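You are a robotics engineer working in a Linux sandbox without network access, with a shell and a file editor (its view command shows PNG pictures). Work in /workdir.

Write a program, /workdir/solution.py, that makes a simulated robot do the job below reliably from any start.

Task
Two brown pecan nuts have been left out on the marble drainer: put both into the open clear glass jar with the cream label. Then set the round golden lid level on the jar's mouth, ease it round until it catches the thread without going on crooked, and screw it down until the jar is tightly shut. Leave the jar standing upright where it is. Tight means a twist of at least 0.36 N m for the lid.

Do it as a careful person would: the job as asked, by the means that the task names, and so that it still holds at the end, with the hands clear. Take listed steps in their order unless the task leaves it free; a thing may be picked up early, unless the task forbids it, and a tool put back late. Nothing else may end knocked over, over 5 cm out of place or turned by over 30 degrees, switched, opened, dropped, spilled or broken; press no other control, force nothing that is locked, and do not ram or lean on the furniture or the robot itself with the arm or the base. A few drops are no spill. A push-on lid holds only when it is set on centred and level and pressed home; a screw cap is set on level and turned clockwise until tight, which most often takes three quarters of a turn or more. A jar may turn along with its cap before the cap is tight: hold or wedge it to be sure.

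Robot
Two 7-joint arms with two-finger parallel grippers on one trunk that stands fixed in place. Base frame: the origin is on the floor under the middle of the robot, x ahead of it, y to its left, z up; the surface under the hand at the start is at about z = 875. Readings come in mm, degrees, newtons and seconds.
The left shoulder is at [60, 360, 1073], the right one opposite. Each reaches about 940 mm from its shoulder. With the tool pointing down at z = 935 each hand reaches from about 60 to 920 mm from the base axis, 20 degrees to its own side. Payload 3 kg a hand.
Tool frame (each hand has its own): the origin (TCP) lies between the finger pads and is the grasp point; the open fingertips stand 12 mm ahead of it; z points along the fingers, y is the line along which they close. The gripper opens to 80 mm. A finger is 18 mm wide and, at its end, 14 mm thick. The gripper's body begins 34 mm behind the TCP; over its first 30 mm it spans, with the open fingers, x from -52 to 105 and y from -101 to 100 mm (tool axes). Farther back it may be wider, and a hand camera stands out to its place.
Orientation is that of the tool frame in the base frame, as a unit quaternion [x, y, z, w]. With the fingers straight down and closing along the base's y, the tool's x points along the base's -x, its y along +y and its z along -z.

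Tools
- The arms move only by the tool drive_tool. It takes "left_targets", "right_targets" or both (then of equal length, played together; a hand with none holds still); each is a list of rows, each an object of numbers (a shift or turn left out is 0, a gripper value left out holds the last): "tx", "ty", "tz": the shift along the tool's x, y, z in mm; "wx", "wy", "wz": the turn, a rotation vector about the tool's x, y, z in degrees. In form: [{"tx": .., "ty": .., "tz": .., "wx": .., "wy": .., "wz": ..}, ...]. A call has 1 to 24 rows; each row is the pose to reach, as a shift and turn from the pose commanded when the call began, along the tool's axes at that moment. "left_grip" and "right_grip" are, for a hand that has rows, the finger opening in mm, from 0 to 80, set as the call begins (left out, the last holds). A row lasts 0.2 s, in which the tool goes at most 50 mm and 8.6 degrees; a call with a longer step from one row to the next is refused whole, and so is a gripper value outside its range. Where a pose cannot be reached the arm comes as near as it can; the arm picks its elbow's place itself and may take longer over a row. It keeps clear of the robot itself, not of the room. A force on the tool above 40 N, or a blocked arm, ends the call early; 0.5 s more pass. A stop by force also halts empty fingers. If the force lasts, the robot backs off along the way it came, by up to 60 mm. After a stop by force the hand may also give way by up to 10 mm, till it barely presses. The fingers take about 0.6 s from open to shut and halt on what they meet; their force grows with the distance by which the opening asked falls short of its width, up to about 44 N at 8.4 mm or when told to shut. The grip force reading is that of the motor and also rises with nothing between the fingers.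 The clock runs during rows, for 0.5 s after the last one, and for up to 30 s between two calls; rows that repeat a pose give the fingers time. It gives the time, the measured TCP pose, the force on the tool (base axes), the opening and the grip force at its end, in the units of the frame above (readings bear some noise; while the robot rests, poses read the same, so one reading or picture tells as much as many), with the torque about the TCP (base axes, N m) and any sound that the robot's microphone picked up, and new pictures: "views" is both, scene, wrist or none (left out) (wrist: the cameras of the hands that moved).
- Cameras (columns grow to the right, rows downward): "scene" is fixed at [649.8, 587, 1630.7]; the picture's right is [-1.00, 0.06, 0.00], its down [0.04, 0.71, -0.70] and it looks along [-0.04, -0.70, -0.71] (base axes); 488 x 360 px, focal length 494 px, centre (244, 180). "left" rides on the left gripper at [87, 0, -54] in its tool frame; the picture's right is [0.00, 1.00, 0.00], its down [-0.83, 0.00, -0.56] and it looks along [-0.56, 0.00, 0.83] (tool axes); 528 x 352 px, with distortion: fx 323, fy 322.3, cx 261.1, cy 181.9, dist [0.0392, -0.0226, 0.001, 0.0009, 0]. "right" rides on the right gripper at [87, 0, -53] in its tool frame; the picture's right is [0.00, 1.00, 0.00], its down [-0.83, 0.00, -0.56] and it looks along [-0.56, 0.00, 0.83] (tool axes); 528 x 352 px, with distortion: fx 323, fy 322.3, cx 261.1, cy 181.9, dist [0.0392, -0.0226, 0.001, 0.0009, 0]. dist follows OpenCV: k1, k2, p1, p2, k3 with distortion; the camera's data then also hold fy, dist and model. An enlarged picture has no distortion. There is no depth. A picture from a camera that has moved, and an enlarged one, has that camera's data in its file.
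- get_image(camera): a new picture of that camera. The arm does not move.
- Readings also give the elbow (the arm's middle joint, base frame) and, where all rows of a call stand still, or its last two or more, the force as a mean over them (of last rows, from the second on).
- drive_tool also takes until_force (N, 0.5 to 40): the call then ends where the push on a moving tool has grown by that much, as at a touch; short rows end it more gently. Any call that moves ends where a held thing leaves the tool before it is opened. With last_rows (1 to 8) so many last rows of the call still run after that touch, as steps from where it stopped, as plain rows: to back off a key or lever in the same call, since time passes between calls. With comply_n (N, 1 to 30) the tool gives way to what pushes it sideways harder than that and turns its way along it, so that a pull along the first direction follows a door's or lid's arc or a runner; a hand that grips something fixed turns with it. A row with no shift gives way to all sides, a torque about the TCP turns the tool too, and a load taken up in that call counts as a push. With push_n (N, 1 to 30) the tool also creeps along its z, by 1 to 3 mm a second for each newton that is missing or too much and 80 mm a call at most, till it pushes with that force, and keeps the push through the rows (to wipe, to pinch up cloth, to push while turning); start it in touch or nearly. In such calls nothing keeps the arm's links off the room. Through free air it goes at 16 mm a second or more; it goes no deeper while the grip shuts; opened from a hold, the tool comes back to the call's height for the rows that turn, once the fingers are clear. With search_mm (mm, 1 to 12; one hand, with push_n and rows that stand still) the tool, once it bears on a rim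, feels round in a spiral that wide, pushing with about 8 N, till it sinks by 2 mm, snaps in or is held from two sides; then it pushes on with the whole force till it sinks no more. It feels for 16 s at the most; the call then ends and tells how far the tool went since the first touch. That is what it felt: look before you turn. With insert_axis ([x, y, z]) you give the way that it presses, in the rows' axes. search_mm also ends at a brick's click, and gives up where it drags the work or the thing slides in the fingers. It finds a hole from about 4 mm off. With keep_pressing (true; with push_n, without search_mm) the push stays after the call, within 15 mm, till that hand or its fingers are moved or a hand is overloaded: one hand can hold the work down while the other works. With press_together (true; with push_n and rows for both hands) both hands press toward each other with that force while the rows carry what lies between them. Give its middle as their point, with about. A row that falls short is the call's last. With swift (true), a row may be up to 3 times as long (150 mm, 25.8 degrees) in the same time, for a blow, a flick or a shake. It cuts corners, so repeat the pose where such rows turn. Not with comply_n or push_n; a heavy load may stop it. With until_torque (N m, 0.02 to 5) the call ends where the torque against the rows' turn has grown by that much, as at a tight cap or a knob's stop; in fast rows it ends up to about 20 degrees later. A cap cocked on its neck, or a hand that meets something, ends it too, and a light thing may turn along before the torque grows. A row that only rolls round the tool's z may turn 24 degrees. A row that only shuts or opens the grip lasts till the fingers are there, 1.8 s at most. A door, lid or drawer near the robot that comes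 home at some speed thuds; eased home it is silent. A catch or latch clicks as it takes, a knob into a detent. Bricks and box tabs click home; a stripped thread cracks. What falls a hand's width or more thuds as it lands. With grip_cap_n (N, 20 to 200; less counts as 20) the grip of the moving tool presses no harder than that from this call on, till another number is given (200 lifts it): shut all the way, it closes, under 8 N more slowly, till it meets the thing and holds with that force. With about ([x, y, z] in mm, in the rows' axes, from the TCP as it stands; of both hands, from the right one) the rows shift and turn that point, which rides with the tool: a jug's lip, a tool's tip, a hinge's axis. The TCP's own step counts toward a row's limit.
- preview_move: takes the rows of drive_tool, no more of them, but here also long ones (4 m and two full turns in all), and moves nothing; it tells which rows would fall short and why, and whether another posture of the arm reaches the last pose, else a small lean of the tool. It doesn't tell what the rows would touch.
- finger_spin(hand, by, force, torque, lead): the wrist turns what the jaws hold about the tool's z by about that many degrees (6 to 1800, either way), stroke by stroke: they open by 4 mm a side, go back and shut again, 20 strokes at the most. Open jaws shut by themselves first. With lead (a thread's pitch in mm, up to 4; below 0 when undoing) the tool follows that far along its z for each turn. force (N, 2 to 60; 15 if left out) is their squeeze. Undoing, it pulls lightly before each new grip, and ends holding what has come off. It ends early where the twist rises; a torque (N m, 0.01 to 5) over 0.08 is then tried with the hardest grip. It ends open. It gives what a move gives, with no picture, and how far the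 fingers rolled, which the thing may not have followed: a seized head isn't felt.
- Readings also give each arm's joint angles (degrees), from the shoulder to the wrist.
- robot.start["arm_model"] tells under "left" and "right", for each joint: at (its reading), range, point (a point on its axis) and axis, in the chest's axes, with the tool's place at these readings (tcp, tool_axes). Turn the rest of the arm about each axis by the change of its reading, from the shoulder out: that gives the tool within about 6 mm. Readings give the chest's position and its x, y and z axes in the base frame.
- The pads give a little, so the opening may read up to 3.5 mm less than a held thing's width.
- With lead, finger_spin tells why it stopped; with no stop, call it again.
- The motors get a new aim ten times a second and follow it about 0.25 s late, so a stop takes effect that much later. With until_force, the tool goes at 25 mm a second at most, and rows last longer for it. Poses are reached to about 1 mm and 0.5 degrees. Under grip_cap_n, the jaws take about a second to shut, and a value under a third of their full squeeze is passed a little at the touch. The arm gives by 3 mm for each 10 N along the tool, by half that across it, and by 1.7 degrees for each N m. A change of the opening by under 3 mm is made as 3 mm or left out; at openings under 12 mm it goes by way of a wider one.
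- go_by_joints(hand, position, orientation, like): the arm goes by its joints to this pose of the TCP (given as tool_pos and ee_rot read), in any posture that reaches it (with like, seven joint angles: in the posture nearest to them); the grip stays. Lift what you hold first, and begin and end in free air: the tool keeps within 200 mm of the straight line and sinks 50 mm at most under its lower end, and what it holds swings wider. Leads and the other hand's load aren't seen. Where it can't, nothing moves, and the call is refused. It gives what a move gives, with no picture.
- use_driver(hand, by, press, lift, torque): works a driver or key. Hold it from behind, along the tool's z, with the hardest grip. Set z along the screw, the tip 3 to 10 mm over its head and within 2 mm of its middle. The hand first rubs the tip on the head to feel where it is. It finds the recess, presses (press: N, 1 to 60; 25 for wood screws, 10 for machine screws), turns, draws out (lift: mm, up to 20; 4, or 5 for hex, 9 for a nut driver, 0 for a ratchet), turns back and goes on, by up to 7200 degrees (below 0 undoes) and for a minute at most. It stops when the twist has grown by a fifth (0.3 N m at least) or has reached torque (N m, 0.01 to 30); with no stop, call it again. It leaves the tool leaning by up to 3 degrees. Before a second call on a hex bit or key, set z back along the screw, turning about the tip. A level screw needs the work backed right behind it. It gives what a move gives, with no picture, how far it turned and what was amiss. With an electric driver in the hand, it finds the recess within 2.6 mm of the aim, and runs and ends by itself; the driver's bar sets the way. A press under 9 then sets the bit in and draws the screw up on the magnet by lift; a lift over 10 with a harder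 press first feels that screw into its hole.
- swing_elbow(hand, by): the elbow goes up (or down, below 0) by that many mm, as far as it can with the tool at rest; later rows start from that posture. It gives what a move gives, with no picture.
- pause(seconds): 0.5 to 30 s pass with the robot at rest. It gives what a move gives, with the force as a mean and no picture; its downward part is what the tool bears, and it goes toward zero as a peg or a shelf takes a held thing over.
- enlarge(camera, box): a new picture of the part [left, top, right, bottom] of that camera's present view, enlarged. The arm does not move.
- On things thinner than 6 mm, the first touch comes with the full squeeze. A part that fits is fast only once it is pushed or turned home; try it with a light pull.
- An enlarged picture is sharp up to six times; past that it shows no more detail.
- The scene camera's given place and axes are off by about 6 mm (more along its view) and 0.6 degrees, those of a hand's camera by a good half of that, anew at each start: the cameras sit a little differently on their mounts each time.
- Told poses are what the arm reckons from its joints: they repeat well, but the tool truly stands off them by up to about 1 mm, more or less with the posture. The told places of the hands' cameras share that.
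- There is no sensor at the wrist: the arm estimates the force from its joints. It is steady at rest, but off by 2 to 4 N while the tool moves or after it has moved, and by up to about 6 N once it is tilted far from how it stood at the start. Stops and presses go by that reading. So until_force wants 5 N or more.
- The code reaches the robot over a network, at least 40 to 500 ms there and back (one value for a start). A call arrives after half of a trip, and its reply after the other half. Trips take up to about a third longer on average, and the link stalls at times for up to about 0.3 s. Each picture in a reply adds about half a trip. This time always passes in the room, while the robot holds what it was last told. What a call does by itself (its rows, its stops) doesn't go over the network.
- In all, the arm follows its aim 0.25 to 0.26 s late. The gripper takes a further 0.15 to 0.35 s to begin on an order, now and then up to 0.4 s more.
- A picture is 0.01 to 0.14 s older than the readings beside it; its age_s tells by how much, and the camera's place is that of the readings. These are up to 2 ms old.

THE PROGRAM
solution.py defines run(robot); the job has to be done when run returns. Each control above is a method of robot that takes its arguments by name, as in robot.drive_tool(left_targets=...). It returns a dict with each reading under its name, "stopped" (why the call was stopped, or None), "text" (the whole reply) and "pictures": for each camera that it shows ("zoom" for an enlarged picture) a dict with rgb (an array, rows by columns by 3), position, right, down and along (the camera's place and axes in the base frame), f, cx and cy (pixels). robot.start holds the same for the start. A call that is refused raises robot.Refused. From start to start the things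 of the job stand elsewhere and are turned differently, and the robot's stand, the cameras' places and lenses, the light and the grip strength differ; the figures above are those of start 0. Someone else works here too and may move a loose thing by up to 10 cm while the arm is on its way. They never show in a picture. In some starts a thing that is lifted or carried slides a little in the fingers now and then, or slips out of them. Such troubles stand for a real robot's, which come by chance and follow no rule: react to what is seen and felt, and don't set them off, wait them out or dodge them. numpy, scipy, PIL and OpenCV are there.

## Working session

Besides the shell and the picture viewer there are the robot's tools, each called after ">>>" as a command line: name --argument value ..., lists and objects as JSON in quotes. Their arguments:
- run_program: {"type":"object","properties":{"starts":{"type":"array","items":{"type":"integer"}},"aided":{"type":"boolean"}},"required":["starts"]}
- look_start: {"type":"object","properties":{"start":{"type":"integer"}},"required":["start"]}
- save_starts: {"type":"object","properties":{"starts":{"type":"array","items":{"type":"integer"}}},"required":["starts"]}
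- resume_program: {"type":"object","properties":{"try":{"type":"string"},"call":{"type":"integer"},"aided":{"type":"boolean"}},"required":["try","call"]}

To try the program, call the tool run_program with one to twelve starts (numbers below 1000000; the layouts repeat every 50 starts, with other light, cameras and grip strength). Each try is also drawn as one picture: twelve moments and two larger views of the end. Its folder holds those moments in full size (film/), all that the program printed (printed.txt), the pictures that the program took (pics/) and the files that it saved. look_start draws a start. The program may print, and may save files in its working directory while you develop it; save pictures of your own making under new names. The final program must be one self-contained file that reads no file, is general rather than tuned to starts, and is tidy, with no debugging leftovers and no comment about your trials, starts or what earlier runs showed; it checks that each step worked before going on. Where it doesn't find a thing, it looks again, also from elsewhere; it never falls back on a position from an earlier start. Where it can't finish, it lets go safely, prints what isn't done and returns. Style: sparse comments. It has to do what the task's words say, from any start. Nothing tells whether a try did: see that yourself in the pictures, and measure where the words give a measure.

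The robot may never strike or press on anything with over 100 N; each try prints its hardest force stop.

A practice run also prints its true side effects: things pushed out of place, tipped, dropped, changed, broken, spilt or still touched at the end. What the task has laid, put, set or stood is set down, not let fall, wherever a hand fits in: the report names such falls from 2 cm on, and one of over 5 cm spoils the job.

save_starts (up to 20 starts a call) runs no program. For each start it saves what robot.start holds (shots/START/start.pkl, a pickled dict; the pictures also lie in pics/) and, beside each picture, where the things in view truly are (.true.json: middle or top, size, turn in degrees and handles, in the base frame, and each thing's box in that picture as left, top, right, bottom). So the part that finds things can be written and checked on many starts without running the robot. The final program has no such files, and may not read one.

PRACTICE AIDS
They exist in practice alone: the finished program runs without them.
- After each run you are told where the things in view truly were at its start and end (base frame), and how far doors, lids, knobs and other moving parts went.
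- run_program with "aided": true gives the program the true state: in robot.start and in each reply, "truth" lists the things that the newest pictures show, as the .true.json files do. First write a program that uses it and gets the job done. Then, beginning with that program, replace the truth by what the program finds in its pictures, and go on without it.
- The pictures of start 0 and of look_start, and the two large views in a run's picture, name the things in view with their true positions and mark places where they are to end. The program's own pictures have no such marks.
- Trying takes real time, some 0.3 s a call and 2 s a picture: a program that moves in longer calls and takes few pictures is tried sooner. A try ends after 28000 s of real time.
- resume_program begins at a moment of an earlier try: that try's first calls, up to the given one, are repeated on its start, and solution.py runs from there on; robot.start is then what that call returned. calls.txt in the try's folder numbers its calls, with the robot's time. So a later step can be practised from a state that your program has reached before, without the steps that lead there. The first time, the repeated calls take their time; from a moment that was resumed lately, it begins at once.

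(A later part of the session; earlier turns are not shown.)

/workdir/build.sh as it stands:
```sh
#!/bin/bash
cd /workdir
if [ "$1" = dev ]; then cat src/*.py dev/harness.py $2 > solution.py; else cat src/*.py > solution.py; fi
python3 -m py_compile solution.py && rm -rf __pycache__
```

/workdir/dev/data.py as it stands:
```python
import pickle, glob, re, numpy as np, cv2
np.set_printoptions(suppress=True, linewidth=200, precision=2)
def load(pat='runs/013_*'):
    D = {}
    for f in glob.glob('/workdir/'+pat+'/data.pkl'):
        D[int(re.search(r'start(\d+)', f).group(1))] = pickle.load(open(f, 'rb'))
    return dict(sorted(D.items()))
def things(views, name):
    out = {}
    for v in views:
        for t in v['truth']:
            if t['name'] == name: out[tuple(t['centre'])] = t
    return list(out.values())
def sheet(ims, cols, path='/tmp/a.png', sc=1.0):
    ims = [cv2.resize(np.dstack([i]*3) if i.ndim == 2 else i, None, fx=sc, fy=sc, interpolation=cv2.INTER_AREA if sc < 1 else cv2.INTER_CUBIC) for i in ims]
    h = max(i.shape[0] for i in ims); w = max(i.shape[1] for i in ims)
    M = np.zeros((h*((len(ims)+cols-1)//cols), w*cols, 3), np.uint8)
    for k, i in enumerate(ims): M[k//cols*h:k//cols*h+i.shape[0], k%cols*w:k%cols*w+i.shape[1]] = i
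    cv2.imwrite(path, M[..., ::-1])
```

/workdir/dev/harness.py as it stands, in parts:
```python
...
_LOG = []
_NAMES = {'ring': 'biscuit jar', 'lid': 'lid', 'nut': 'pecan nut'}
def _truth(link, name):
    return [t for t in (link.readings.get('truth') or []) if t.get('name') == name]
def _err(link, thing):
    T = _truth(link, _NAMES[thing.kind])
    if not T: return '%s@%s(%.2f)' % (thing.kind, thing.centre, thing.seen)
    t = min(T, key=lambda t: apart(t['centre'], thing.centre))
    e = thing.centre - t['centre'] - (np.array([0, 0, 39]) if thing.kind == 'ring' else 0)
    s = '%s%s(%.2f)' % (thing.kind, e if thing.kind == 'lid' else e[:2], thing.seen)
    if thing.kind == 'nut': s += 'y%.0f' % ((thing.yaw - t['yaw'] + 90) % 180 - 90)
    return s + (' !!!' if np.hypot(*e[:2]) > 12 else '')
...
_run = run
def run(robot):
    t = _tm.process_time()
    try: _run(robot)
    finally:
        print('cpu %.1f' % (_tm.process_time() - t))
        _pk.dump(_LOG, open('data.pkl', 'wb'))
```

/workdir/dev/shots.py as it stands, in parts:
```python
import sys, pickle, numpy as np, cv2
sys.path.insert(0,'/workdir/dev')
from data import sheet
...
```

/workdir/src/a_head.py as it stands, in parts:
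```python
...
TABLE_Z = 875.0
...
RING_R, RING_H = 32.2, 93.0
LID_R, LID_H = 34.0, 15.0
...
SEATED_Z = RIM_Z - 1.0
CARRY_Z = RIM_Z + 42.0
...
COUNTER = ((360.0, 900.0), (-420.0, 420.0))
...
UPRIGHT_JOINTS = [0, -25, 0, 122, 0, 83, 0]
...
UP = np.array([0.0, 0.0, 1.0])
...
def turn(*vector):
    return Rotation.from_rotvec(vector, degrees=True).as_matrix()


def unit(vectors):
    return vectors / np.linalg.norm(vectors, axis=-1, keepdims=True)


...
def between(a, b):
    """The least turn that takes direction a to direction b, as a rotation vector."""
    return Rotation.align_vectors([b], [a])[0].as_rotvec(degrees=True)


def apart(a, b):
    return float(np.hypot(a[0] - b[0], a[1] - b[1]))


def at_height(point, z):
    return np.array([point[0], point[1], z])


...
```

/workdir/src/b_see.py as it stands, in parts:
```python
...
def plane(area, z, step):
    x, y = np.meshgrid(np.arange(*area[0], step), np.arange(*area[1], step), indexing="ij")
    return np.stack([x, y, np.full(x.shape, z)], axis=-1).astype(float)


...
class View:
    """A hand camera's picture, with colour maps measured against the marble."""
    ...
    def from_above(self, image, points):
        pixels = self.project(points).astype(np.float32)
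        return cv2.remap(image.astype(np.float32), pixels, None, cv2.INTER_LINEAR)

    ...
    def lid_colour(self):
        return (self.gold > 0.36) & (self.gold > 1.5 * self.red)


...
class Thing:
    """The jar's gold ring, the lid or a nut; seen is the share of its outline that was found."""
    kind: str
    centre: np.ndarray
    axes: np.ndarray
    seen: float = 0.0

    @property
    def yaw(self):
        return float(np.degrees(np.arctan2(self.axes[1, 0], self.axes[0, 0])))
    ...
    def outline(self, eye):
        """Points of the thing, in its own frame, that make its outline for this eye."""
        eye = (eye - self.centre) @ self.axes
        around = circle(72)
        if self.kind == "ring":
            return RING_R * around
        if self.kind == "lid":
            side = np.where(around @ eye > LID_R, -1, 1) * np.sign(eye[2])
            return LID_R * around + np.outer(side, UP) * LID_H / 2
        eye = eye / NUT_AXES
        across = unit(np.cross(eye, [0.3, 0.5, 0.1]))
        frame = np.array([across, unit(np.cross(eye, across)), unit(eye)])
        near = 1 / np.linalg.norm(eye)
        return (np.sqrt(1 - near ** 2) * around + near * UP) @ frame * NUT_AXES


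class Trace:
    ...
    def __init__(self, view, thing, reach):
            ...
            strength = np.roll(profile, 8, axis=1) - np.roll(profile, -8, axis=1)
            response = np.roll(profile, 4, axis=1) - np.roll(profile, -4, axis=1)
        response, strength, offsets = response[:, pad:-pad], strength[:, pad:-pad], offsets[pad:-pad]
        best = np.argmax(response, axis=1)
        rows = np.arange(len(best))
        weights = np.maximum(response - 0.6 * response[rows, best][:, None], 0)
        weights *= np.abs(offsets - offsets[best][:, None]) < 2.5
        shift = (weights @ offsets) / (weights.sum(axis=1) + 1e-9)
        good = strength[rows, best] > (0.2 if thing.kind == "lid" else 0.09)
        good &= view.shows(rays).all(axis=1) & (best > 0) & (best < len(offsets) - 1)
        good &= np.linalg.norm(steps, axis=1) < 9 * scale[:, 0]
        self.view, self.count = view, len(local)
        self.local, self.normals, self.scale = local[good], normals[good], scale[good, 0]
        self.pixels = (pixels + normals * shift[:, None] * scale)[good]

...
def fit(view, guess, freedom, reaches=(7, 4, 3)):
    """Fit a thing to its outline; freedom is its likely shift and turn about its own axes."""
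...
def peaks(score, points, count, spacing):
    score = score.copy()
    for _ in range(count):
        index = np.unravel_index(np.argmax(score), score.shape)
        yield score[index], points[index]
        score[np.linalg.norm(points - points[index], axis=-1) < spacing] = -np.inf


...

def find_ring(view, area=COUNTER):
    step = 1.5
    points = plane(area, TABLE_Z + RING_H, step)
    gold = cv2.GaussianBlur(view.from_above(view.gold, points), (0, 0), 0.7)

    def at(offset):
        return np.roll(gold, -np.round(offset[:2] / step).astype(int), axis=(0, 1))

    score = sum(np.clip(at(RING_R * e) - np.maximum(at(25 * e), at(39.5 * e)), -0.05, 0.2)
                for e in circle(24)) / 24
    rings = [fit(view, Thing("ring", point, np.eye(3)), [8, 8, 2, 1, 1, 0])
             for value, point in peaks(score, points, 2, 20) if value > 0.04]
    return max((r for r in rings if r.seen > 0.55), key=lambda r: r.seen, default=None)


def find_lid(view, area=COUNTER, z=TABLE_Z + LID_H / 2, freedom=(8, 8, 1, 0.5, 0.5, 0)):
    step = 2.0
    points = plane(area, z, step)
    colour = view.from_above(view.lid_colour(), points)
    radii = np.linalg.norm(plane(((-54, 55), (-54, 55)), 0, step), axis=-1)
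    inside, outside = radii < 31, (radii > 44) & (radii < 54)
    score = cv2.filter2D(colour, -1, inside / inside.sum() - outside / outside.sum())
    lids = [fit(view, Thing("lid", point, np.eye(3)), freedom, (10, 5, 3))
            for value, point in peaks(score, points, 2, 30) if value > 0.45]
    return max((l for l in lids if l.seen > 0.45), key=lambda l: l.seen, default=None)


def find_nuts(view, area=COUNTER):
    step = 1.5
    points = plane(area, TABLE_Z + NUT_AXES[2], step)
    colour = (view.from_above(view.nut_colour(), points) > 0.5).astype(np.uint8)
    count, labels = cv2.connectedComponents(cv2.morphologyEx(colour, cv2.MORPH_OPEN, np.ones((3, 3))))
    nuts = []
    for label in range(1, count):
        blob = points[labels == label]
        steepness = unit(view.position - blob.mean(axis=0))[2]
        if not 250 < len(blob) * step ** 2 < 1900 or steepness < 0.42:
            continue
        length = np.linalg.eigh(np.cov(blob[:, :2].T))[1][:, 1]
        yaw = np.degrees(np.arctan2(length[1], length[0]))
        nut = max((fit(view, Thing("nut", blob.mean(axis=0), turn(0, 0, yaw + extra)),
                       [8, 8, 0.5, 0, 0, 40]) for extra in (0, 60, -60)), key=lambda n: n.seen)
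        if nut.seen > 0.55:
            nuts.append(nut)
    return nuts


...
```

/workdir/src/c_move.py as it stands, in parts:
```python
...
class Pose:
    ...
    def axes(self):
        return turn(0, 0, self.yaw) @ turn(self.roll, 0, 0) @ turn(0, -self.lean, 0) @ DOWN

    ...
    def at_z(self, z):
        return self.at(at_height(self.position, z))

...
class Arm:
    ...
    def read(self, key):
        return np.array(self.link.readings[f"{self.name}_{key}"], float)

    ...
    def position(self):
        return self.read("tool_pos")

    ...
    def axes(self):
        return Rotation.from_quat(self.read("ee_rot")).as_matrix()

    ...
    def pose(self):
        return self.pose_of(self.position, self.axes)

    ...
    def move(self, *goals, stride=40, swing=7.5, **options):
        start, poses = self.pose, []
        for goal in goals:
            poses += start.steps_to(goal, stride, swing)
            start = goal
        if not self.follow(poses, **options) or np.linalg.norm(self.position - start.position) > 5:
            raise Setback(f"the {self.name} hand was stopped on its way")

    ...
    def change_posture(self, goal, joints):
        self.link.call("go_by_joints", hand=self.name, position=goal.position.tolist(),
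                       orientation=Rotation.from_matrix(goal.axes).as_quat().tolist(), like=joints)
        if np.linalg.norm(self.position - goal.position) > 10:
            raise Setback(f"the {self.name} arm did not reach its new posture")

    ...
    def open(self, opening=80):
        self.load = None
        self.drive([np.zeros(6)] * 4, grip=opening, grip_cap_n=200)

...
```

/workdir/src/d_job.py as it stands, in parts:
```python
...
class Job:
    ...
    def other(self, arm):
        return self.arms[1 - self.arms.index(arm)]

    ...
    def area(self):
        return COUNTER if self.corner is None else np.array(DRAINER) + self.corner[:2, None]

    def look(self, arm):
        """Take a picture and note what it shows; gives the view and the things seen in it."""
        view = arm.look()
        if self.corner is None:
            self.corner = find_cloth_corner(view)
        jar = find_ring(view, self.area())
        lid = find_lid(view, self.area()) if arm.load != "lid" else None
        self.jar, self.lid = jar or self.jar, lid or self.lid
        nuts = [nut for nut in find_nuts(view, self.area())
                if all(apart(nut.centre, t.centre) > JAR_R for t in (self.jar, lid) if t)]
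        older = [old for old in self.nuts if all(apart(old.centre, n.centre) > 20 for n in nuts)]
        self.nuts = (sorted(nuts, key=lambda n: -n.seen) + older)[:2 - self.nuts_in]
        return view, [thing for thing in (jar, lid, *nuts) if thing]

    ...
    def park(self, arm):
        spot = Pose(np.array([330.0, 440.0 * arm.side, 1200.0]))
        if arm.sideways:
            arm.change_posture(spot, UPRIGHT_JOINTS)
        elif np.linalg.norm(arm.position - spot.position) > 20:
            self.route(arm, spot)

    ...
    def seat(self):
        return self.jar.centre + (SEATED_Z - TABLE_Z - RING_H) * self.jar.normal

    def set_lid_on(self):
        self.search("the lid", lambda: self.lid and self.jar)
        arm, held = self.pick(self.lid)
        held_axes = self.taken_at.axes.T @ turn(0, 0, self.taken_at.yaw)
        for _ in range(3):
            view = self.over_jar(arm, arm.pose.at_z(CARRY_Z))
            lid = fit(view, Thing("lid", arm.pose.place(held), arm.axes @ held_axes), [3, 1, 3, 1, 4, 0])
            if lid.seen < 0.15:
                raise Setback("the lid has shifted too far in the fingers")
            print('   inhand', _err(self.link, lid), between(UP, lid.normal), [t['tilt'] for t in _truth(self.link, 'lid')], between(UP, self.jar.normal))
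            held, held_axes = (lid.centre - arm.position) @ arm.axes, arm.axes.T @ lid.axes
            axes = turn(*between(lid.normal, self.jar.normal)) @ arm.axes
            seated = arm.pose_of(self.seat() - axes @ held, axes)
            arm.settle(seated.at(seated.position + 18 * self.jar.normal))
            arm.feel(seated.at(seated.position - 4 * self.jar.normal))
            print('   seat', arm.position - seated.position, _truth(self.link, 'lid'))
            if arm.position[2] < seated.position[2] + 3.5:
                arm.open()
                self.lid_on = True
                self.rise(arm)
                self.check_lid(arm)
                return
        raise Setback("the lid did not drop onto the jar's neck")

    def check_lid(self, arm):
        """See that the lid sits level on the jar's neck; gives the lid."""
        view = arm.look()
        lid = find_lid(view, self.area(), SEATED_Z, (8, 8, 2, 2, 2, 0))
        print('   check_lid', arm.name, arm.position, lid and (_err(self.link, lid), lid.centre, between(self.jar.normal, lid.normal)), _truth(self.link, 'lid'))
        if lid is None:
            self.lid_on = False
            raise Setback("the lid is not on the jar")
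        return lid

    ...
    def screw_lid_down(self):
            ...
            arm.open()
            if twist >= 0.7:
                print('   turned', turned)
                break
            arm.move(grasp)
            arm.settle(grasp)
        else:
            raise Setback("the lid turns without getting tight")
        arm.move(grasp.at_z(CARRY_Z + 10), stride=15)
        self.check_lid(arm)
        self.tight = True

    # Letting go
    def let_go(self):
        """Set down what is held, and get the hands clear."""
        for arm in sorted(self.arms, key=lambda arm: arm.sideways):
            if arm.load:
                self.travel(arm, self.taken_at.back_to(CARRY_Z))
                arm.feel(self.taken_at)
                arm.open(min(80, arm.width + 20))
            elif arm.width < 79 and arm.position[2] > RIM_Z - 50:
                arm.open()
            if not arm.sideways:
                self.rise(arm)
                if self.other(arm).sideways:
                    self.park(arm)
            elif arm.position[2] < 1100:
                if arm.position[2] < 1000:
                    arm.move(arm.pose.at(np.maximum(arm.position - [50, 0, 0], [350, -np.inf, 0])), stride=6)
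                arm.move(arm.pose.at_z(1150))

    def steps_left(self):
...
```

View /tmp/a.png

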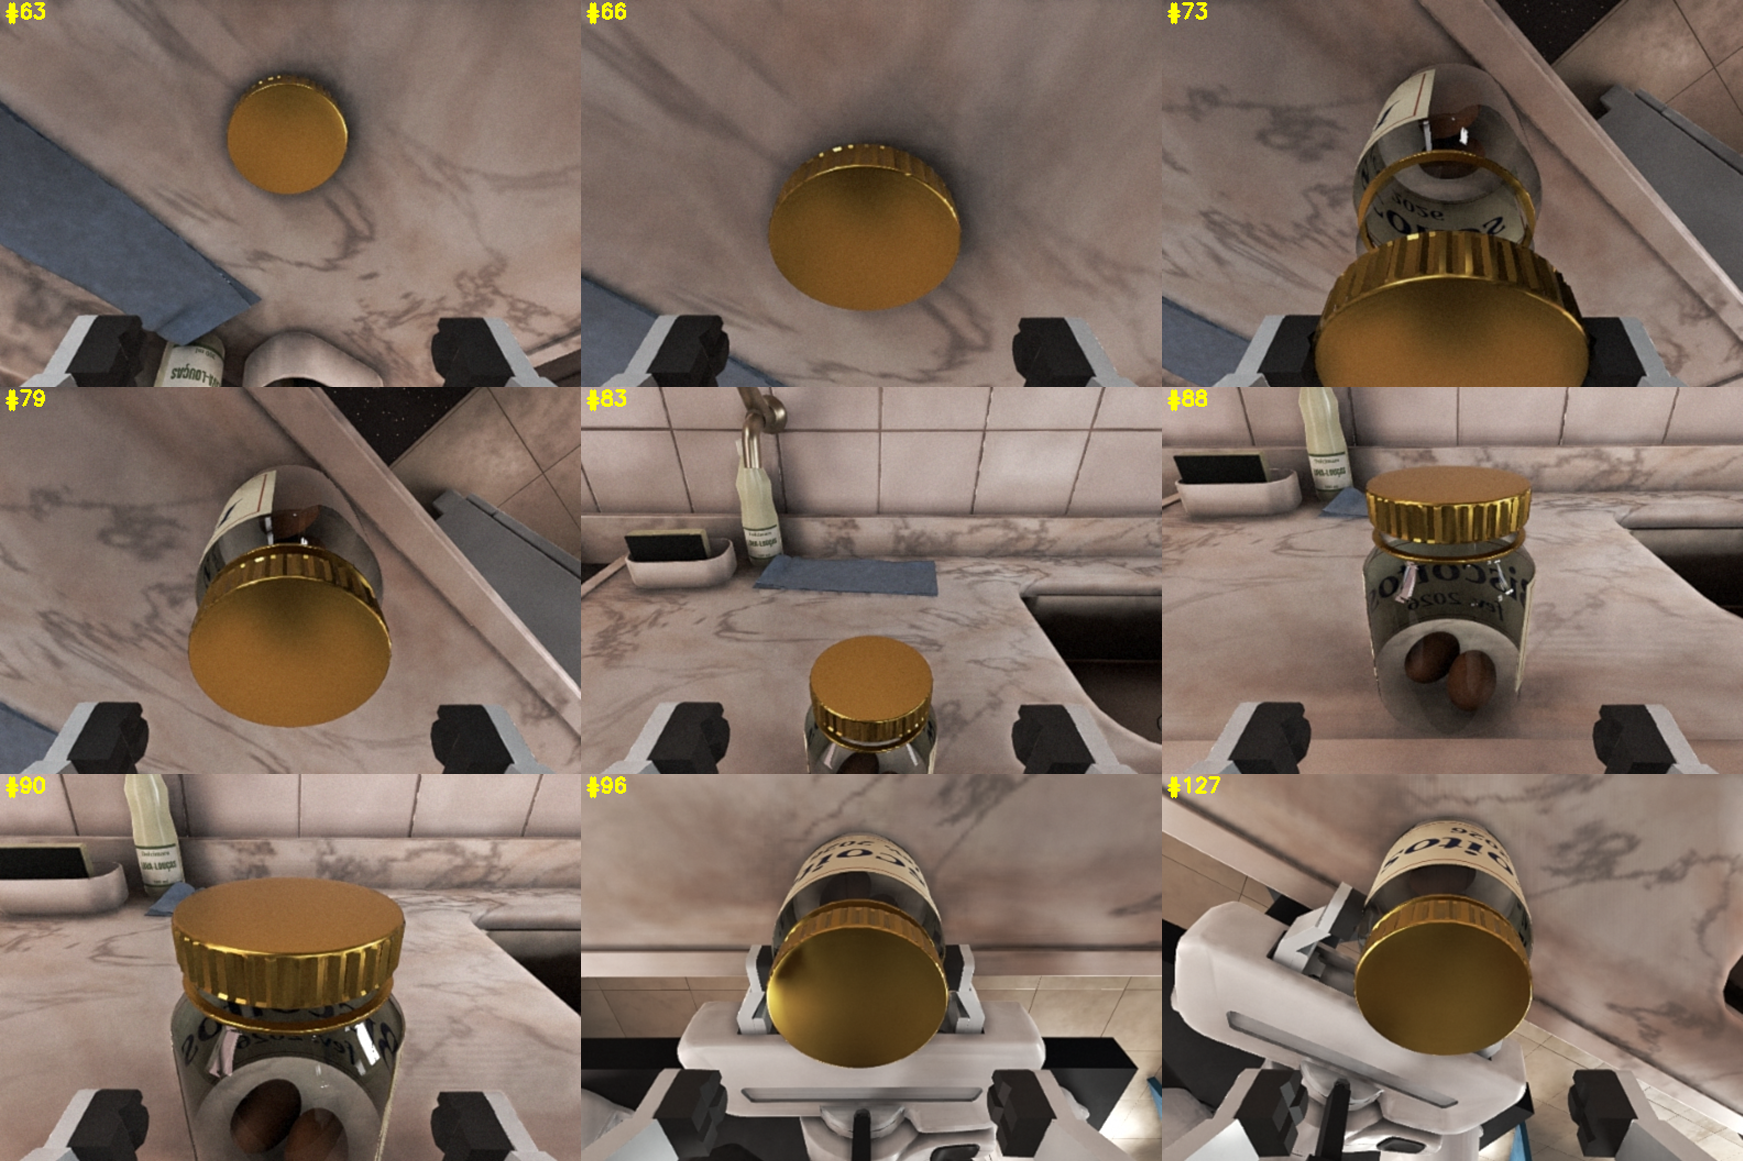

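```bash
cd /workdir && cat > dev/sub.py <<'E'
def sub(path, a, b):
    path='/workdir/'+path
    s=open(path).read(); assert s.count(a)==1, (path, a, s.count(a)); open(path,'w').write(s.replace(a,b))
A='src/a_head.py'; B='src/b_see.py'; C='src/c_move.py'; J='src/d_job.py'; H='dev/harness.py'
E
python3 - <<'E'
import sys; sys.path.insert(0,'/workdir/dev')
from sub import *
sub(B,'''        if self.kind == "lid":
            side = np.where(around @ eye > LID_R, -1, 1) * np.sign(eye[2])
            return LID_R * around + np.outer(side, UP) * LID_H / 2
''','''        if self.kind != "nut":
            foot = -LID_H / 2 if self.kind == "lid" else TABLE_Z + RING_H - 1 - SEATED_Z
            return LID_R * around + np.outer(np.where(around @ eye > LID_R, foot, LID_H / 2), UP)
''')
sub(B,'''(0.2 if thing.kind == "lid" else 0.09)''','''(0.09 if thing.kind in ("ring", "nut") else 0.2)''')
sub(B,'''    """The jar's gold ring, the lid or a nut; seen is the share of its outline that was found."""''',
'''    """A nut, the lid, the jar's gold ring, or the cap (lid and ring together).

    seen is the share of the outline that was found in the picture.
    """''')
s=open('/workdir/'+B).read()
a=s.index('def find_lid'); b=s.index('def find_nuts')
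s=s[:a]+'''def find_lid(view, area):
    step = 2.0
    points = plane(area, TABLE_Z + LID_H / 2, step)
    colour = view.from_above(view.lid_colour(), points)
    radii = np.linalg.norm(plane(((-54, 55), (-54, 55)), 0, step), axis=-1)
    inside, outside = radii < 31, (radii > 44) & (radii < 54)
    score = cv2.filter2D(colour, -1, inside / inside.sum() - outside / outside.sum())
    lids = [fit(view, Thing("lid", point, np.eye(3)), [8, 8, 1, 0.5, 0.5, 0], (10, 5, 3))
            for value, point in peaks(score, points, 2, 30) if value > 0.45]
    return max((lid for lid in lids if lid.seen > 0.45), key=lambda lid: lid.seen, default=None)


def find_cap(view, area, axes):
    """The lid on the jar, found by the far half of its top."""
    step = 2.0
    points = plane(area, SEATED_Z + LID_H / 2, step)
    colour = view.from_above(view.lid_colour(), points)
    offsets = plane(((-46, 47), (-46, 47)), 0, step)
    radii = np.linalg.norm(offsets, axis=-1)
    inside = radii < 32
    outside = (radii > 36) & (radii < 46) & (offsets @ unit(at_height(view.axes[:, 2], 0)) > -5)
    score = cv2.filter2D(colour, -1, inside / inside.sum() - outside / outside.sum())
    caps = [fit(view, Thing("cap", at_height(point, SEATED_Z), axes), [6, 6, 1, 0.3, 0.3, 0], (6, 4, 2))
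            for value, point in peaks(score, points, 2, 15) if value > 0.45]
    return max((cap for cap in caps if cap.seen > 0.5), key=lambda cap: cap.seen, default=None)


'''+s[b:]
s=s.replace("def find_ring(view, area=COUNTER):","def find_ring(view, area):").replace("def find_nuts(view, area=COUNTER):","def find_nuts(view, area):")
open('/workdir/'+B,'w').write(s)
E
cat > /tmp/v.py <<'E'
import sys,pickle; sys.path.insert(0,'dev')
from data import *
exec(open('src/a_head.py').read()+open('src/b_see.py').read())
L=pickle.load(open('runs/016_start1/data.pkl','rb'))
M={e['hand']:e['mount'] for e in L if 'mount' in e}
for e in L[-6:]:
    v=View(e['pic'],M[e['hand']])
    c=find_cap(v,COUNTER,turn(0,1.5,0))
    t=[t for t in e['truth'] if t['name']=='lid'][0]
    print(e['n'], c and (c.centre-t['centre'], between(UP,c.normal), c.seen))
E
python3 /tmp/v.py
```

```text
79 (array([-0.65,  0.1 , -0.44]), array([0.01, 1.5 , 0.  ]), np.float64(0.9444444444444444))
83 (array([-0.98, -0.02, -0.53]), array([0. , 1.4, 0. ]), np.float64(0.9305555555555556))
88 None
90 (array([ 0.08, -0.16, -0.7 ]), array([0.07, 1.27, 0.  ]), np.float64(0.9444444444444444))
96 (array([-0.4 , -0.79, -0.22]), array([0.06, 1.35, 0.  ]), np.float64(0.9444444444444444))
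127 (array([1.76, 0.81, 1.91]), array([-0.03,  1.41,  0.  ]), np.float64(0.75))
```

```bash
cd /workdir && python3 - <<'E'
import sys; sys.path.insert(0,'/workdir/dev')
from sub import *
sub(J,'''        lid = find_lid(view, self.area(), SEATED_Z, (8, 8, 2, 2, 2, 0))
        print('   check_lid', arm.name, arm.position, lid and (_err(self.link, lid), lid.centre, between(self.jar.normal, lid.normal)), _truth(self.link, 'lid'))
''','''        lid = fit(view, Thing("cap", self.seat(), self.jar.axes), [3, 3, 1, 0.3, 0.3, 0], (5, 3, 2))
        if lid.seen < 0.6:
            lid = find_cap(view, self.area(), self.jar.axes)
        print('   check_lid', arm.name, arm.position, lid and (_err(self.link, lid), lid.centre, between(self.jar.normal, lid.normal)))
''')
sub(J,'''        jar = find_ring(view, self.area())
''','''        jar = find_ring(view, self.area())
        if jar and self.jar and arm.calibrated and apart(jar.centre, self.jar.centre) < 5:
            jar = fit(view, replace(jar, axes=self.jar.axes), [3, 3, 1, 0.1, 0.1, 0], (3,))
''')
sub(J,'''            print('   seat', arm.position - seated.position, _truth(self.link, 'lid'))''','''            print('   seat', arm.position - seated.position, [(t['centre'], t['tilt']) for t in _truth(self.link, 'lid')])''')
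sub(J,'''        if arm.sideways:
            arm.change_posture(spot, UPRIGHT_JOINTS)''','''        if arm.sideways:
            arm.move(arm.pose.at_z(1150))
            arm.change_posture(spot, UPRIGHT_JOINTS)''')
sub(J,'''                if self.other(arm).sideways:
                    self.park(arm)
            elif arm.position[2] < 1100:
                if arm.position[2] < 1000:
                    arm.move(arm.pose.at(np.maximum(arm.position - [50, 0, 0], [350, -np.inf, 0])), stride=6)
                arm.move(arm.pose.at_z(1150))
''','''            elif arm.position[2] < 1000:
                arm.move(arm.pose.at(np.maximum(arm.position - [60, 0, 0], [350, -np.inf, 0])), stride=6)
''')
sub(J,'''        arm.move(grasp.at_z(CARRY_Z + 10), stride=15)
        self.check_lid(arm)
''','''        arm.move(grasp.at_z(CARRY_Z + 10), stride=15)
        self.check_lid(arm)
        arm.move(grasp.at_z(1120))
''')
sub(H,"'lid': 'lid', ","'lid': 'lid', 'cap': 'lid', ")
sub(H,"e if thing.kind == 'lid' else","e if thing.kind in ('lid', 'cap') else")
sub(H,'''    t = _tm.process_time()
    try: _run(robot)
    finally:
        print('cpu %.1f' % (_tm.process_time() - t))
''','''    import io, contextlib
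    t = _tm.process_time(); w = _tm.time(); out = io.StringIO()
    try:
        with contextlib.redirect_stdout(out): _run(robot)
    finally:
        open('log.txt', 'w').write(out.getvalue())
        for l in out.getvalue().split('\\n'):
            if l[:1].isalpha() or 'turned' in l: print(l[:200])
        print('cpu %.1f wall %.0f' % (_tm.process_time() - t, _tm.time() - w))
''')
E
./build.sh dev
```

```text
(no output)
```

>>> run_program --starts '[2,3,4,7,9,14,15,19]' --aided true

```text
start 2: the program ran to its end; ended at 255 s after 132 calls; force stops 0; side effects: none; picture: runs/017_start2/film.png
truly, at the start (base frame, mm): pecan nut middle [691.0, -112.0, 887.0], turned 153.0 degrees; biscuit jar middle [479.0, 115.0, 930.0], turned -138.0 degrees; pecan nut middle [629.0, 162.0, 887.0], turned -61.0 degrees; front right pan grate middle [465.0, 539.0, 886.0], turned -90.0 degrees; front right burner cap middle [465.0, 539.0, 887.0], turned -90.0 degrees; back right pan grate middle [685.0, 539.0, 886.0], turned -90.0 degrees; back right burner cap middle [685.0, 539.0, 887.0], turned -90.0 degrees; dish sponge middle [798.0, 185.0, 913.0]
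truly, at the end (base frame, mm): pecan nut middle [464.0, 100.0, 892.0], turned 124.0 degrees; biscuit jar middle [479.0, 114.0, 930.0], turned -137.0 degrees; pecan nut middle [487.0, 118.0, 890.0], turned -69.0 degrees; lid middle [481.0, 114.0, 980.0], turned 5.0 degrees; spare wall tap middle [789.0, 56.0, 1162.0], turned to 0.0 degrees (shut 0.0, open 120.0); dish sponge middle [798.0, 185.0, 913.0]; sponge caddy middle [805.0, 175.0, 896.0], turned -86.0 degrees; dish soap bottle middle [854.0, 71.0, 967.0], turned -80.0 degrees; blue sink cloth middle [805.0, -66.0, 877.0], its own corners [[766.0, 69.0, 876.0], [746.0, -190.0, 876.0], [750.0, -191.0, 878.0], [776.0, 65.0, 881.0]], 51% lying open
truly, parts that move: sink tap turns from 0 (shut) to 120 (open) degrees: 0 at the start, 0 to 0 on the way, 0 at the end; oven lamp switch turns from 0 (shut) to 30 (open) degrees: -0 at the start, -0 to -0 on the way, -0 at the end; spare wall tap turns from 0 (shut) to 120 (open) degrees: 0 at the start, 0 to 0 on the way, 0 at the end
   turned 266.92709934152475
Both nuts are in the jar and its lid is tight.
cpu 4.7 wall 879

start 3: the program ran to its end; ended at 243 s after 136 calls; force stops 0; side effects: none; picture: runs/017_start3/film.png
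truly, at the start (base frame, mm): pecan nut middle [644.0, -267.0, 887.0], turned 139.0 degrees; biscuit jar middle [499.0, -34.0, 929.0], turned 113.0 degrees; pecan nut middle [522.0, 152.0, 887.0], turned -105.0 degrees; sink tap middle [744.0, -562.0, 1176.0], turned to 0.0 degrees (shut 0.0, open 120.0); lid middle [650.0, -70.0, 882.0], turned -90.0 degrees
truly, at the end (base frame, mm): pecan nut middle [488.0, -17.0, 890.0], turned -141.0 degrees; biscuit jar middle [499.0, -35.0, 929.0], turned 110.0 degrees; pecan nut middle [508.0, -38.0, 890.0], turned -112.0 degrees; lid middle [499.0, -35.0, 979.0], turned -3.0 degrees; spare wall tap middle [789.0, 6.0, 1162.0], turned to 0.0 degrees (shut 0.0, open 120.0); blue sink cloth middle [805.0, -116.0, 877.0], its own corners [[766.0, 19.0, 876.0], [746.0, -240.0, 876.0], [750.0, -241.0, 878.0], [776.0, 15.0, 881.0]], 51% lying open; dish soap bottle middle [854.0, 21.0, 967.0], turned -80.0 degrees; dish sponge middle [798.0, 135.0, 913.0]; sponge caddy middle [805.0, 125.0, 896.0], turned -86.0 degrees
truly, parts that move: sink tap turns from 0 (shut) to 120 (open) degrees: 0 at the start, 0 to 0 on the way, 0 at the end; spare wall tap turns from 0 (shut) to 120 (open) degrees: 0 at the start, 0 to 0 on the way, 0 at the end
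   turned 274.2805145295313
Both nuts are in the jar and its lid is tight.
cpu 4.8 wall 799

start 4: the program crashed; ended at 207 s after 100 calls; force stops 0; side effects: biscuit jar tipped; biscuit jar was pushed out of place; biscuit jar is still touched; biscuit jar/cap is still touched; picture: runs/017_start4/film.png
truly, at the start (base frame, mm): pecan nut middle [621.0, -247.0, 887.0], turned 57.0 degrees; biscuit jar middle [530.0, 44.0, 930.0], turned -119.0 degrees; pecan nut middle [773.0, 71.0, 887.0], turned 56.0 degrees; spare wall tap middle [839.0, 56.0, 1162.0], turned to 0.0 degrees (shut 0.0, open 120.0); lid middle [700.0, -20.0, 882.0], turned -90.0 degrees; blue sink cloth middle [855.0, -67.0, 877.0], its own corners [[816.0, 68.0, 876.0], [796.0, -190.0, 876.0], [800.0, -191.0, 878.0], [826.0, 65.0, 881.0]], 51% lying open; front right pan grate middle [515.0, 539.0, 886.0], turned -90.0 degrees
truly, at the end (base frame, mm): pecan nut middle [499.0, 51.0, 898.0], turned 77.0 degrees; biscuit jar middle [490.0, 43.0, 941.0], turned -101.0 degrees; pecan nut middle [513.0, 28.0, 909.0], turned 48.0 degrees; lid middle [457.0, 43.0, 982.0], turned -84.0 degrees; front right burner knob middle [370.0, 497.0, 878.0], turned to 0.0 degrees (shut 0.0, open 160.0); back right burner knob middle [370.0, 582.0, 878.0], turned to 0.0 degrees (shut 0.0, open 160.0); front right pan grate middle [515.0, 539.0, 886.0], turned -90.0 degrees; front right burner cap middle [515.0, 539.0, 887.0], turned -90.0 degrees; oven knob middle [370.0, 665.0, 878.0], turned to 0.0 degrees (shut 0.0, open 170.0); blue sink cloth middle [855.0, -67.0, 877.0], its own corners [[816.0, 68.0, 876.0], [796.0, -190.0, 876.0], [800.0, -191.0, 878.0], [826.0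, 65.0, 881.0]], 51% lying open; dish sponge middle [848.0, 185.0, 913.0]; sponge caddy middle [855.0, 175.0, 896.0], turned -86.0 degrees; spare wall tap middle [839.0, 56.0, 1162.0], turned to 0.0 degrees (shut 0.0, open 120.0); dish soap bottle middle [904.0, 71.0, 967.0], turned -80.0 degrees; back left burner knob middle [370.0, 747.0, 878.0], turned to 0.0 degrees (shut 0.0, open 160.0)
truly, parts that move: spare wall tap turns from 0 (shut) to 120 (open) degrees: 0 at the start, 0 to 0 on the way, 0 at the end; front right burner knob turns from 0 (shut) to 160 (open) degrees: 0 at the start, 0 to 0 on the way, 0 at the end; back right burner knob turns from 0 (shut) to 160 (open) degrees: 0 at the start, 0 to 0 on the way, 0 at the end; oven knob turns from 0 (shut) to 170 (open) degrees: 0 at the start, 0 to 0 on the way, 0 at the end; back left burner knob turns from 0 (shut) to 160 (open) degrees: 0 at the start, 0 to 0 on the way, 0 at the end; oven lamp switch turns from 0 (shut) to 30 (open) degrees: -0 at the start, -0 to -0 on the way, -0 at the end
While putting the nuts into the jar: the nut is no longer where it was.
While putting the nuts into the jar: the right hand was stopped on its way.
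While screwing the lid tight: the fingers missed the jar.
cpu 6.4 wall 631
Traceback (most recent call last):
  File "solution.py", line 932, in run
    step()
    ~~~~^^
  File "solution.py", line 861, in screw_lid_down
    self.hold_jar(holder)
    ~~~~~~~~~~~~~^^^^^^^^
  File "solution.py", line 856, in hold_jar
    raise Setback("the fingers missed the jar")
<run_path>.Setback: the fingers missed the jar

During handling of the above exception, another exception occurred:

Traceback (most recent call last):
  File "solution.py", line 997, in run
    with contextlib.redirect_stdout(out): _run(robot)
                                          ~~~~^^^^^^^
  File "solution.py", line 936, in run
    job.let_go()
    ~~~~~~~~~~^^
  File "solution.py", line 916, in let_go
    arm.move(arm.pose.at(np.maximum(arm.position - [60, 0, 0], [350, -np.inf, 0])), stride=6)
    ~~~~~~~~^^^^^^^^^^^^^^^^^^^^^^^^^^^^^^^^^^^^^^^^^^^^^^^^^^^^^^^^^^^^^^^^^^^^^^^^^^^^^^^^^
  File "solution.py", line 491, in move
    raise Setback(f"the {self.name} hand was stopped on its way")
<run_path>.Setback: the right hand was stopped on its way

start 7: the program ran to its end; ended at 87 s after 39 calls; force stops 0; side effects: none; picture: runs/017_start7/film.png
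truly, at the start (base frame, mm): pecan nut middle [606.0, -190.0, 887.0], turned 82.0 degrees; biscuit jar middle [462.0, 26.0, 929.0], turned 72.0 degrees; pecan nut middle [587.0, 122.0, 887.0], turned -45.0 degrees; spare wall tap middle [739.0, 106.0, 1162.0], turned to 0.0 degrees (shut 0.0, open 120.0); sink tap middle [694.0, -462.0, 1176.0], turned to 0.0 degrees (shut 0.0, open 120.0); dish sponge middle [748.0, 235.0, 913.0]; lid middle [600.0, 30.0, 882.0], turned -90.0 degrees; dish soap bottle middle [804.0, 121.0, 967.0], turned -80.0 degrees; sponge caddy middle [755.0, 225.0, 896.0], turned -86.0 degrees
truly, at the end (base frame, mm): pecan nut middle [606.0, -190.0, 887.0], turned 82.0 degrees; biscuit jar middle [462.0, 26.0, 929.0], turned 72.0 degrees; pecan nut middle [467.0, 30.0, 890.0], turned -45.0 degrees; sink tap middle [694.0, -462.0, 1176.0], turned to 0.0 degrees (shut 0.0, open 120.0)
truly, parts that move: spare wall tap turns from 0 (shut) to 120 (open) degrees: 0 at the start, 0 to 0 on the way, 0 at the end; sink tap turns from 0 (shut) to 120 (open) degrees: 0 at the start, 0 to 0 on the way, 0 at the end; front right burner knob turns from 0 (shut) to 160 (open) degrees: 0 at the start, 0 to 0 on the way, 0 at the end; back right burner knob turns from 0 (shut) to 160 (open) degrees: 0 at the start, 0 to 0 on the way, 0 at the end; oven knob turns from 0 (shut) to 170 (open) degrees: 0 at the start, 0 to 0 on the way, 0 at the end
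While putting the nuts into the jar: no clear way was found.
While putting the nuts into the jar: no clear way was found.
While putting the nuts into the jar: no clear way was found.
While putting the nuts into the jar: no clear way was found.
While putting the nuts into the jar: no clear way was found.
While putting the nuts into the jar: no clear way was found.
While putting the nuts into the jar: no clear way was found.
While putting the nuts into the jar: no clear way was found.
While putting the nuts into the jar: no clear way was found.
While putting the nuts into the jar: no clear way was found.
Not done: putting the nuts into the jar, setting the lid on, screwing the lid tight.
cpu 3.7 wall 224

start 9: the program ran to its end; ended at 742 s after 322 calls; force stops 0; side effects: none; picture: runs/017_start9/film.png
truly, at the start (base frame, mm): pecan nut middle [613.0, -184.0, 887.0], turned -61.0 degrees; biscuit jar middle [584.0, -82.0, 929.0], turned -91.0 degrees; pecan nut middle [750.0, 128.0, 887.0], turned -31.0 degrees; spare wall tap middle [839.0, 56.0, 1162.0], turned to 0.0 degrees (shut 0.0, open 120.0); sink tap middle [794.0, -512.0, 1176.0], turned to 0.0 degrees (shut 0.0, open 120.0); dish sponge middle [848.0, 185.0, 913.0]; lid middle [700.0, -20.0, 882.0], turned -90.0 degrees; sponge caddy middle [855.0, 175.0, 896.0], turned -86.0 degrees; dish soap bottle middle [904.0, 71.0, 967.0], turned -80.0 degrees
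truly, at the end (base frame, mm): pecan nut middle [592.0, -94.0, 890.0], turned 116.0 degrees; biscuit jar middle [584.0, -82.0, 929.0], turned -91.0 degrees; pecan nut middle [567.0, -72.0, 890.0], turned -97.0 degrees; spare wall tap middle [839.0, 56.0, 1162.0], turned to 0.0 degrees (shut 0.0, open 120.0); front right burner knob middle [370.0, 497.0, 878.0], turned to 0.0 degrees (shut 0.0, open 160.0); lid middle [700.0, -20.0, 882.0], turned -90.0 degrees; back right burner knob middle [370.0, 582.0, 878.0], turned to 0.0 degrees (shut 0.0, open 160.0); front right pan grate middle [515.0, 539.0, 886.0], turned -90.0 degrees; front right burner cap middle [515.0, 539.0, 887.0], turned -90.0 degrees; oven knob middle [370.0, 665.0, 878.0], turned to 0.0 degrees (shut 0.0, open 170.0); dish sponge middle [848.0, 185.0, 913.0]; dish soap bottle middle [904.0, 71.0, 967.0], turned -80.0 degrees; sponge caddy middle [855.0, 175.0, 896.0], turned -86.0 degrees; blue sink cloth middle [855.0, -67.0, 877.0], its own corners [[816.0, 68.0, 876.0], [796.0, -190.0, 876.0], [800.0, -191.0, 878.0], [826.0, 65.0, 881.0]], 51% lying open; back left burner knob middle [370.0, 747.0, 878.0], turned to 0.0 degrees (shut 0.0, open 160.0)
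truly, parts that move: spare wall tap turns from 0 (shut) to 120 (open) degrees: 0 at the start, 0 to 0 on the way, 0 at the end; sink tap turns from 0 (shut) to 120 (open) degrees: 0 at the start, 0 to 0 on the way, 0 at the end; front right burner knob turns from 0 (shut) to 160 (open) degrees: 0 at the start, 0 to 0 on the way, 0 at the end; back right burner knob turns from 0 (shut) to 160 (open) degrees: 0 at the start, 0 to 0 on the way, 0 at the end; oven knob turns from 0 (shut) to 170 (open) degrees: 0 at the start, 0 to 0 on the way, 0 at the end; back left burner knob turns from 0 (shut) to 160 (open) degrees: 0 at the start, 0 to 0 on the way, 0 at the end
While putting the nuts into the jar: the left hand was stopped on its way.
While putting the nuts into the jar: a nut could not be found.
While putting the nuts into the jar: the left hand was stopped on its way.
While putting the nuts into the jar: the left hand was stopped on its way.
While putting the nuts into the jar: the left hand was stopped on its way.
While putting the nuts into the jar: a nut could not be found.
While putting the nuts into the jar: a nut could not be found.
While putting the nuts into the jar: a nut could not be found.
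While putting the nuts into the jar: a nut could not be found.
While putting the nuts into the jar: a nut could not be found.
Not done: putting the nuts into the jar, setting the lid on, screwing the lid tight.
cpu 22.1 wall 1807

start 14: the program ran to its end; ended at 505 s after 219 calls; force stops 0; side effects: none; picture: runs/017_start14/film.png
truly, at the start (base frame, mm): pecan nut middle [697.0, -77.0, 887.0], turned 45.0 degrees; biscuit jar middle [566.0, 128.0, 929.0], turned 165.0 degrees; pecan nut middle [640.0, 269.0, 887.0], turned -120.0 degrees; spare wall tap middle [789.0, 106.0, 1162.0], turned to 0.0 degrees (shut 0.0, open 120.0); front right pan grate middle [465.0, 589.0, 886.0], turned -90.0 degrees; lid middle [650.0, 30.0, 882.0], turned -90.0 degrees; front right burner cap middle [465.0, 589.0, 887.0], turned -90.0 degrees; front right burner knob middle [320.0, 547.0, 878.0], turned to 0.0 degrees (shut 0.0, open 160.0)
truly, at the end (base frame, mm): pecan nut middle [703.0, -78.0, 886.0], turned 60.0 degrees; biscuit jar middle [566.0, 128.0, 929.0], turned 165.0 degrees; pecan nut middle [561.0, 132.0, 890.0], turned -116.0 degrees; lid middle [650.0, 30.0, 882.0], turned -90.0 degrees; blue sink cloth middle [805.0, -16.0, 877.0], its own corners [[766.0, 119.0, 876.0], [746.0, -140.0, 876.0], [750.0, -141.0, 878.0], [776.0, 115.0, 881.0]], 51% lying open; spare wall tap middle [789.0, 106.0, 1162.0], turned to 0.0 degrees (shut 0.0, open 120.0); dish soap bottle middle [854.0, 121.0, 967.0], turned -80.0 degrees; front right burner knob middle [320.0, 547.0, 878.0], turned to 0.0 degrees (shut 0.0, open 160.0); dish sponge middle [798.0, 235.0, 913.0]; sponge caddy middle [805.0, 225.0, 896.0], turned -86.0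 degrees; front right pan grate middle [465.0, 589.0, 886.0], turned -90.0 degrees; front right burner cap middle [465.0, 589.0, 887.0], turned -90.0 degrees; back right burner knob middle [320.0, 632.0, 878.0], turned to 0.0 degrees (shut 0.0, open 160.0); oven knob middle [320.0, 715.0, 878.0], turned to 0.0 degrees (shut 0.0, open 170.0)
truly, parts that move: spare wall tap turns from 0 (shut) to 120 (open) degrees: 0 at the start, 0 to 0 on the way, 0 at the end; front right burner knob turns from 0 (shut) to 160 (open) degrees: 0 at the start, 0 to 0 on the way, 0 at the end; back right burner knob turns from 0 (shut) to 160 (open) degrees: 0 at the start, 0 to 0 on the way, 0 at the end; oven knob turns from 0 (shut) to 170 (open) degrees: 0 at the start, 0 to 0 on the way, 0 at the end; oven lamp switch turns from 0 (shut) to 30 (open) degrees: -0 at the start, -0 to -0 on the way, -0 at the end; glass stove lid turns from 0 (shut) to 93 (open) degrees: -0 at the start, -0 to -0 on the way, -0 at the end
While putting the nuts into the jar: the right hand was stopped on its way.
While putting the nuts into the jar: the right hand was stopped on its way.
While putting the nuts into the jar: the right hand was stopped on its way.
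While putting the nuts into the jar: the right hand was stopped on its way.
While putting the nuts into the jar: the right hand was stopped on its way.
While putting the nuts into the jar: the right hand was stopped on its way.
While putting the nuts into the jar: the right hand was stopped on its way.
While putting the nuts into the jar: the right hand was stopped on its way.
While putting the nuts into the jar: the right hand was stopped on its way.
While putting the nuts into the jar: the right hand was stopped on its way.
Not done: putting the nuts into the jar, setting the lid on, screwing the lid tight.
cpu 12.0 wall 1419

start 15: the program ran to its end; ended at 348 s after 166 calls; force stops 0; side effects: none; picture: runs/017_start15/film.png
truly, at the start (base frame, mm): pecan nut middle [636.0, -242.0, 887.0], turned -77.0 degrees; biscuit jar middle [486.0, -198.0, 929.0], turned -83.0 degrees; pecan nut middle [658.0, 67.0, 887.0], turned -36.0 degrees; spare wall tap middle [789.0, 6.0, 1162.0], turned to 0.0 degrees (shut 0.0, open 120.0); sink tap middle [744.0, -562.0, 1176.0], turned to 0.0 degrees (shut 0.0, open 120.0); lid middle [650.0, -70.0, 882.0], turned -90.0 degrees
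truly, at the end (base frame, mm): pecan nut middle [491.0, -195.0, 890.0], turned -72.0 degrees; biscuit jar middle [486.0, -198.0, 929.0], turned -83.0 degrees; spare wall tap middle [789.0, 6.0, 1162.0], turned to 0.0 degrees (shut 0.0, open 120.0); lid middle [650.0, -70.0, 882.0], turned -90.0 degrees; dish sponge middle [798.0, 135.0, 913.0]; dish soap bottle middle [854.0, 21.0, 967.0], turned -80.0 degrees; sponge caddy middle [805.0, 125.0, 896.0], turned -86.0 degrees; blue sink cloth middle [805.0, -116.0, 877.0], its own corners [[766.0, 19.0, 876.0], [746.0, -240.0, 876.0], [750.0, -241.0, 878.0], [776.0, 15.0, 881.0]], 51% lying open; sink tap middle [744.0, -562.0, 1176.0], turned to 0.0 degrees (shut 0.0, open 120.0)
truly, parts that move: spare wall tap turns from 0 (shut) to 120 (open) degrees: 0 at the start, 0 to 0 on the way, 0 at the end; sink tap turns from 0 (shut) to 120 (open) degrees: 0 at the start, 0 to 0 on the way, 0 at the end; glass stove lid turns from 0 (shut) to 93 (open) degrees: -0 at the start, -0 to -0 on the way, -0 at the end; front right burner knob turns from 0 (shut) to 160 (open) degrees: 0 at the start, 0 to 0 on the way, 0 at the end
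While putting the nuts into the jar: the left hand was stopped on its way.
While putting the nuts into the jar: a nut could not be found.
While putting the nuts into the jar: a nut could not be found.
While putting the nuts into the jar: a nut could not be found.
While putting the nuts into the jar: there is no room to take the nut.
While putting the nuts into the jar: there is no room to take the nut.
While putting the nuts into the jar: there is no room to take the nut.
While putting the nuts into the jar: there is no room to take the nut.
While putting the nuts into the jar: there is no room to take the nut.
While putting the nuts into the jar: there is no room to take the nut.
Not done: putting the nuts into the jar, setting the lid on, screwing the lid tight.
cpu 11.0 wall 962

start 19: the program ran to its end; ended at 357 s after 185 calls; force stops 0; side effects: biscuit jar was dropped, not set down; picture: runs/017_start19/film.png
truly, at the start (base frame, mm): pecan nut middle [513.0, -136.0, 887.0], turned 126.0 degrees; biscuit jar middle [478.0, -42.0, 930.0], turned 59.0 degrees; pecan nut middle [498.0, 103.0, 887.0], turned -16.0 degrees; sink tap middle [744.0, -512.0, 1176.0], turned to 0.0 degrees (shut 0.0, open 120.0); spare wall tap middle [789.0, 56.0, 1162.0], turned to 0.0 degrees (shut 0.0, open 120.0); dish sponge middle [798.0, 185.0, 913.0]; lid middle [650.0, -20.0, 882.0], turned -90.0 degrees; dish soap bottle middle [854.0, 71.0, 967.0], turned -80.0 degrees; sponge caddy middle [805.0, 175.0, 896.0], turned -86.0 degrees
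truly, at the end (base frame, mm): pecan nut middle [454.0, -46.0, 892.0], turned -80.0 degrees; biscuit jar middle [446.0, -45.0, 935.0], turned 53.0 degrees; pecan nut middle [427.0, -58.0, 899.0], turned -55.0 degrees; lid middle [460.0, -45.0, 986.0], turned -92.0 degrees; front right burner knob middle [320.0, 497.0, 878.0], turned to 0.0 degrees (shut 0.0, open 160.0); front right pan grate middle [465.0, 539.0, 886.0], turned -90.0 degrees; back right burner knob middle [320.0, 582.0, 878.0], turned to 0.0 degrees (shut 0.0, open 160.0); front right burner cap middle [465.0, 539.0, 887.0], turned -90.0 degrees; blue sink cloth middle [805.0, -66.0, 877.0], its own corners [[766.0, 69.0, 876.0], [746.0, -190.0, 876.0], [750.0, -191.0, 878.0], [776.0, 65.0, 881.0]], 51% lying open; oven knob middle [320.0, 665.0, 878.0], turned to 0.0 degrees (shut 0.0, open 170.0); spare wall tap middle [789.0, 56.0, 1162.0], turned to 0.0 degrees (shut 0.0, open 120.0); back left burner knob middle [320.0, 747.0, 878.0], turned to 0.0 degrees (shut 0.0, open 160.0)
truly, parts that move: sink tap turns from 0 (shut) to 120 (open) degrees: 0 at the start, 0 to 0 on the way, 0 at the end; spare wall tap turns from 0 (shut) to 120 (open) degrees: 0 at the start, 0 to 0 on the way, 0 at the end; front right burner knob turns from 0 (shut) to 160 (open) degrees: 0 at the start, 0 to 0 on the way, 0 at the end; back right burner knob turns from 0 (shut) to 160 (open) degrees: 0 at the start, 0 to 0 on the way, 0 at the end; oven knob turns from 0 (shut) to 170 (open) degrees: 0 at the start, 0 to 0 on the way, 0 at the end; back left burner knob turns from 0 (shut) to 160 (open) degrees: 0 at the start, 0 to 0 on the way, 0 at the end
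While screwing the lid tight: the fingers missed the jar.
While screwing the lid tight: the left hand was stopped on its way.
While screwing the lid tight: the lid is not on the jar.
While setting the lid on: the lid is no longer where it was.
While setting the lid on: the lid is no longer where it was.
While setting the lid on: the lid is no longer where it was.
While setting the lid on: the lid is no longer where it was.
While setting the lid on: the lid is no longer where it was.
While setting the lid on: the lid is no longer where it was.
While setting the lid on: the lid is no longer where it was.
Not done: setting the lid on, screwing the lid tight.
cpu 12.7 wall 1039
```

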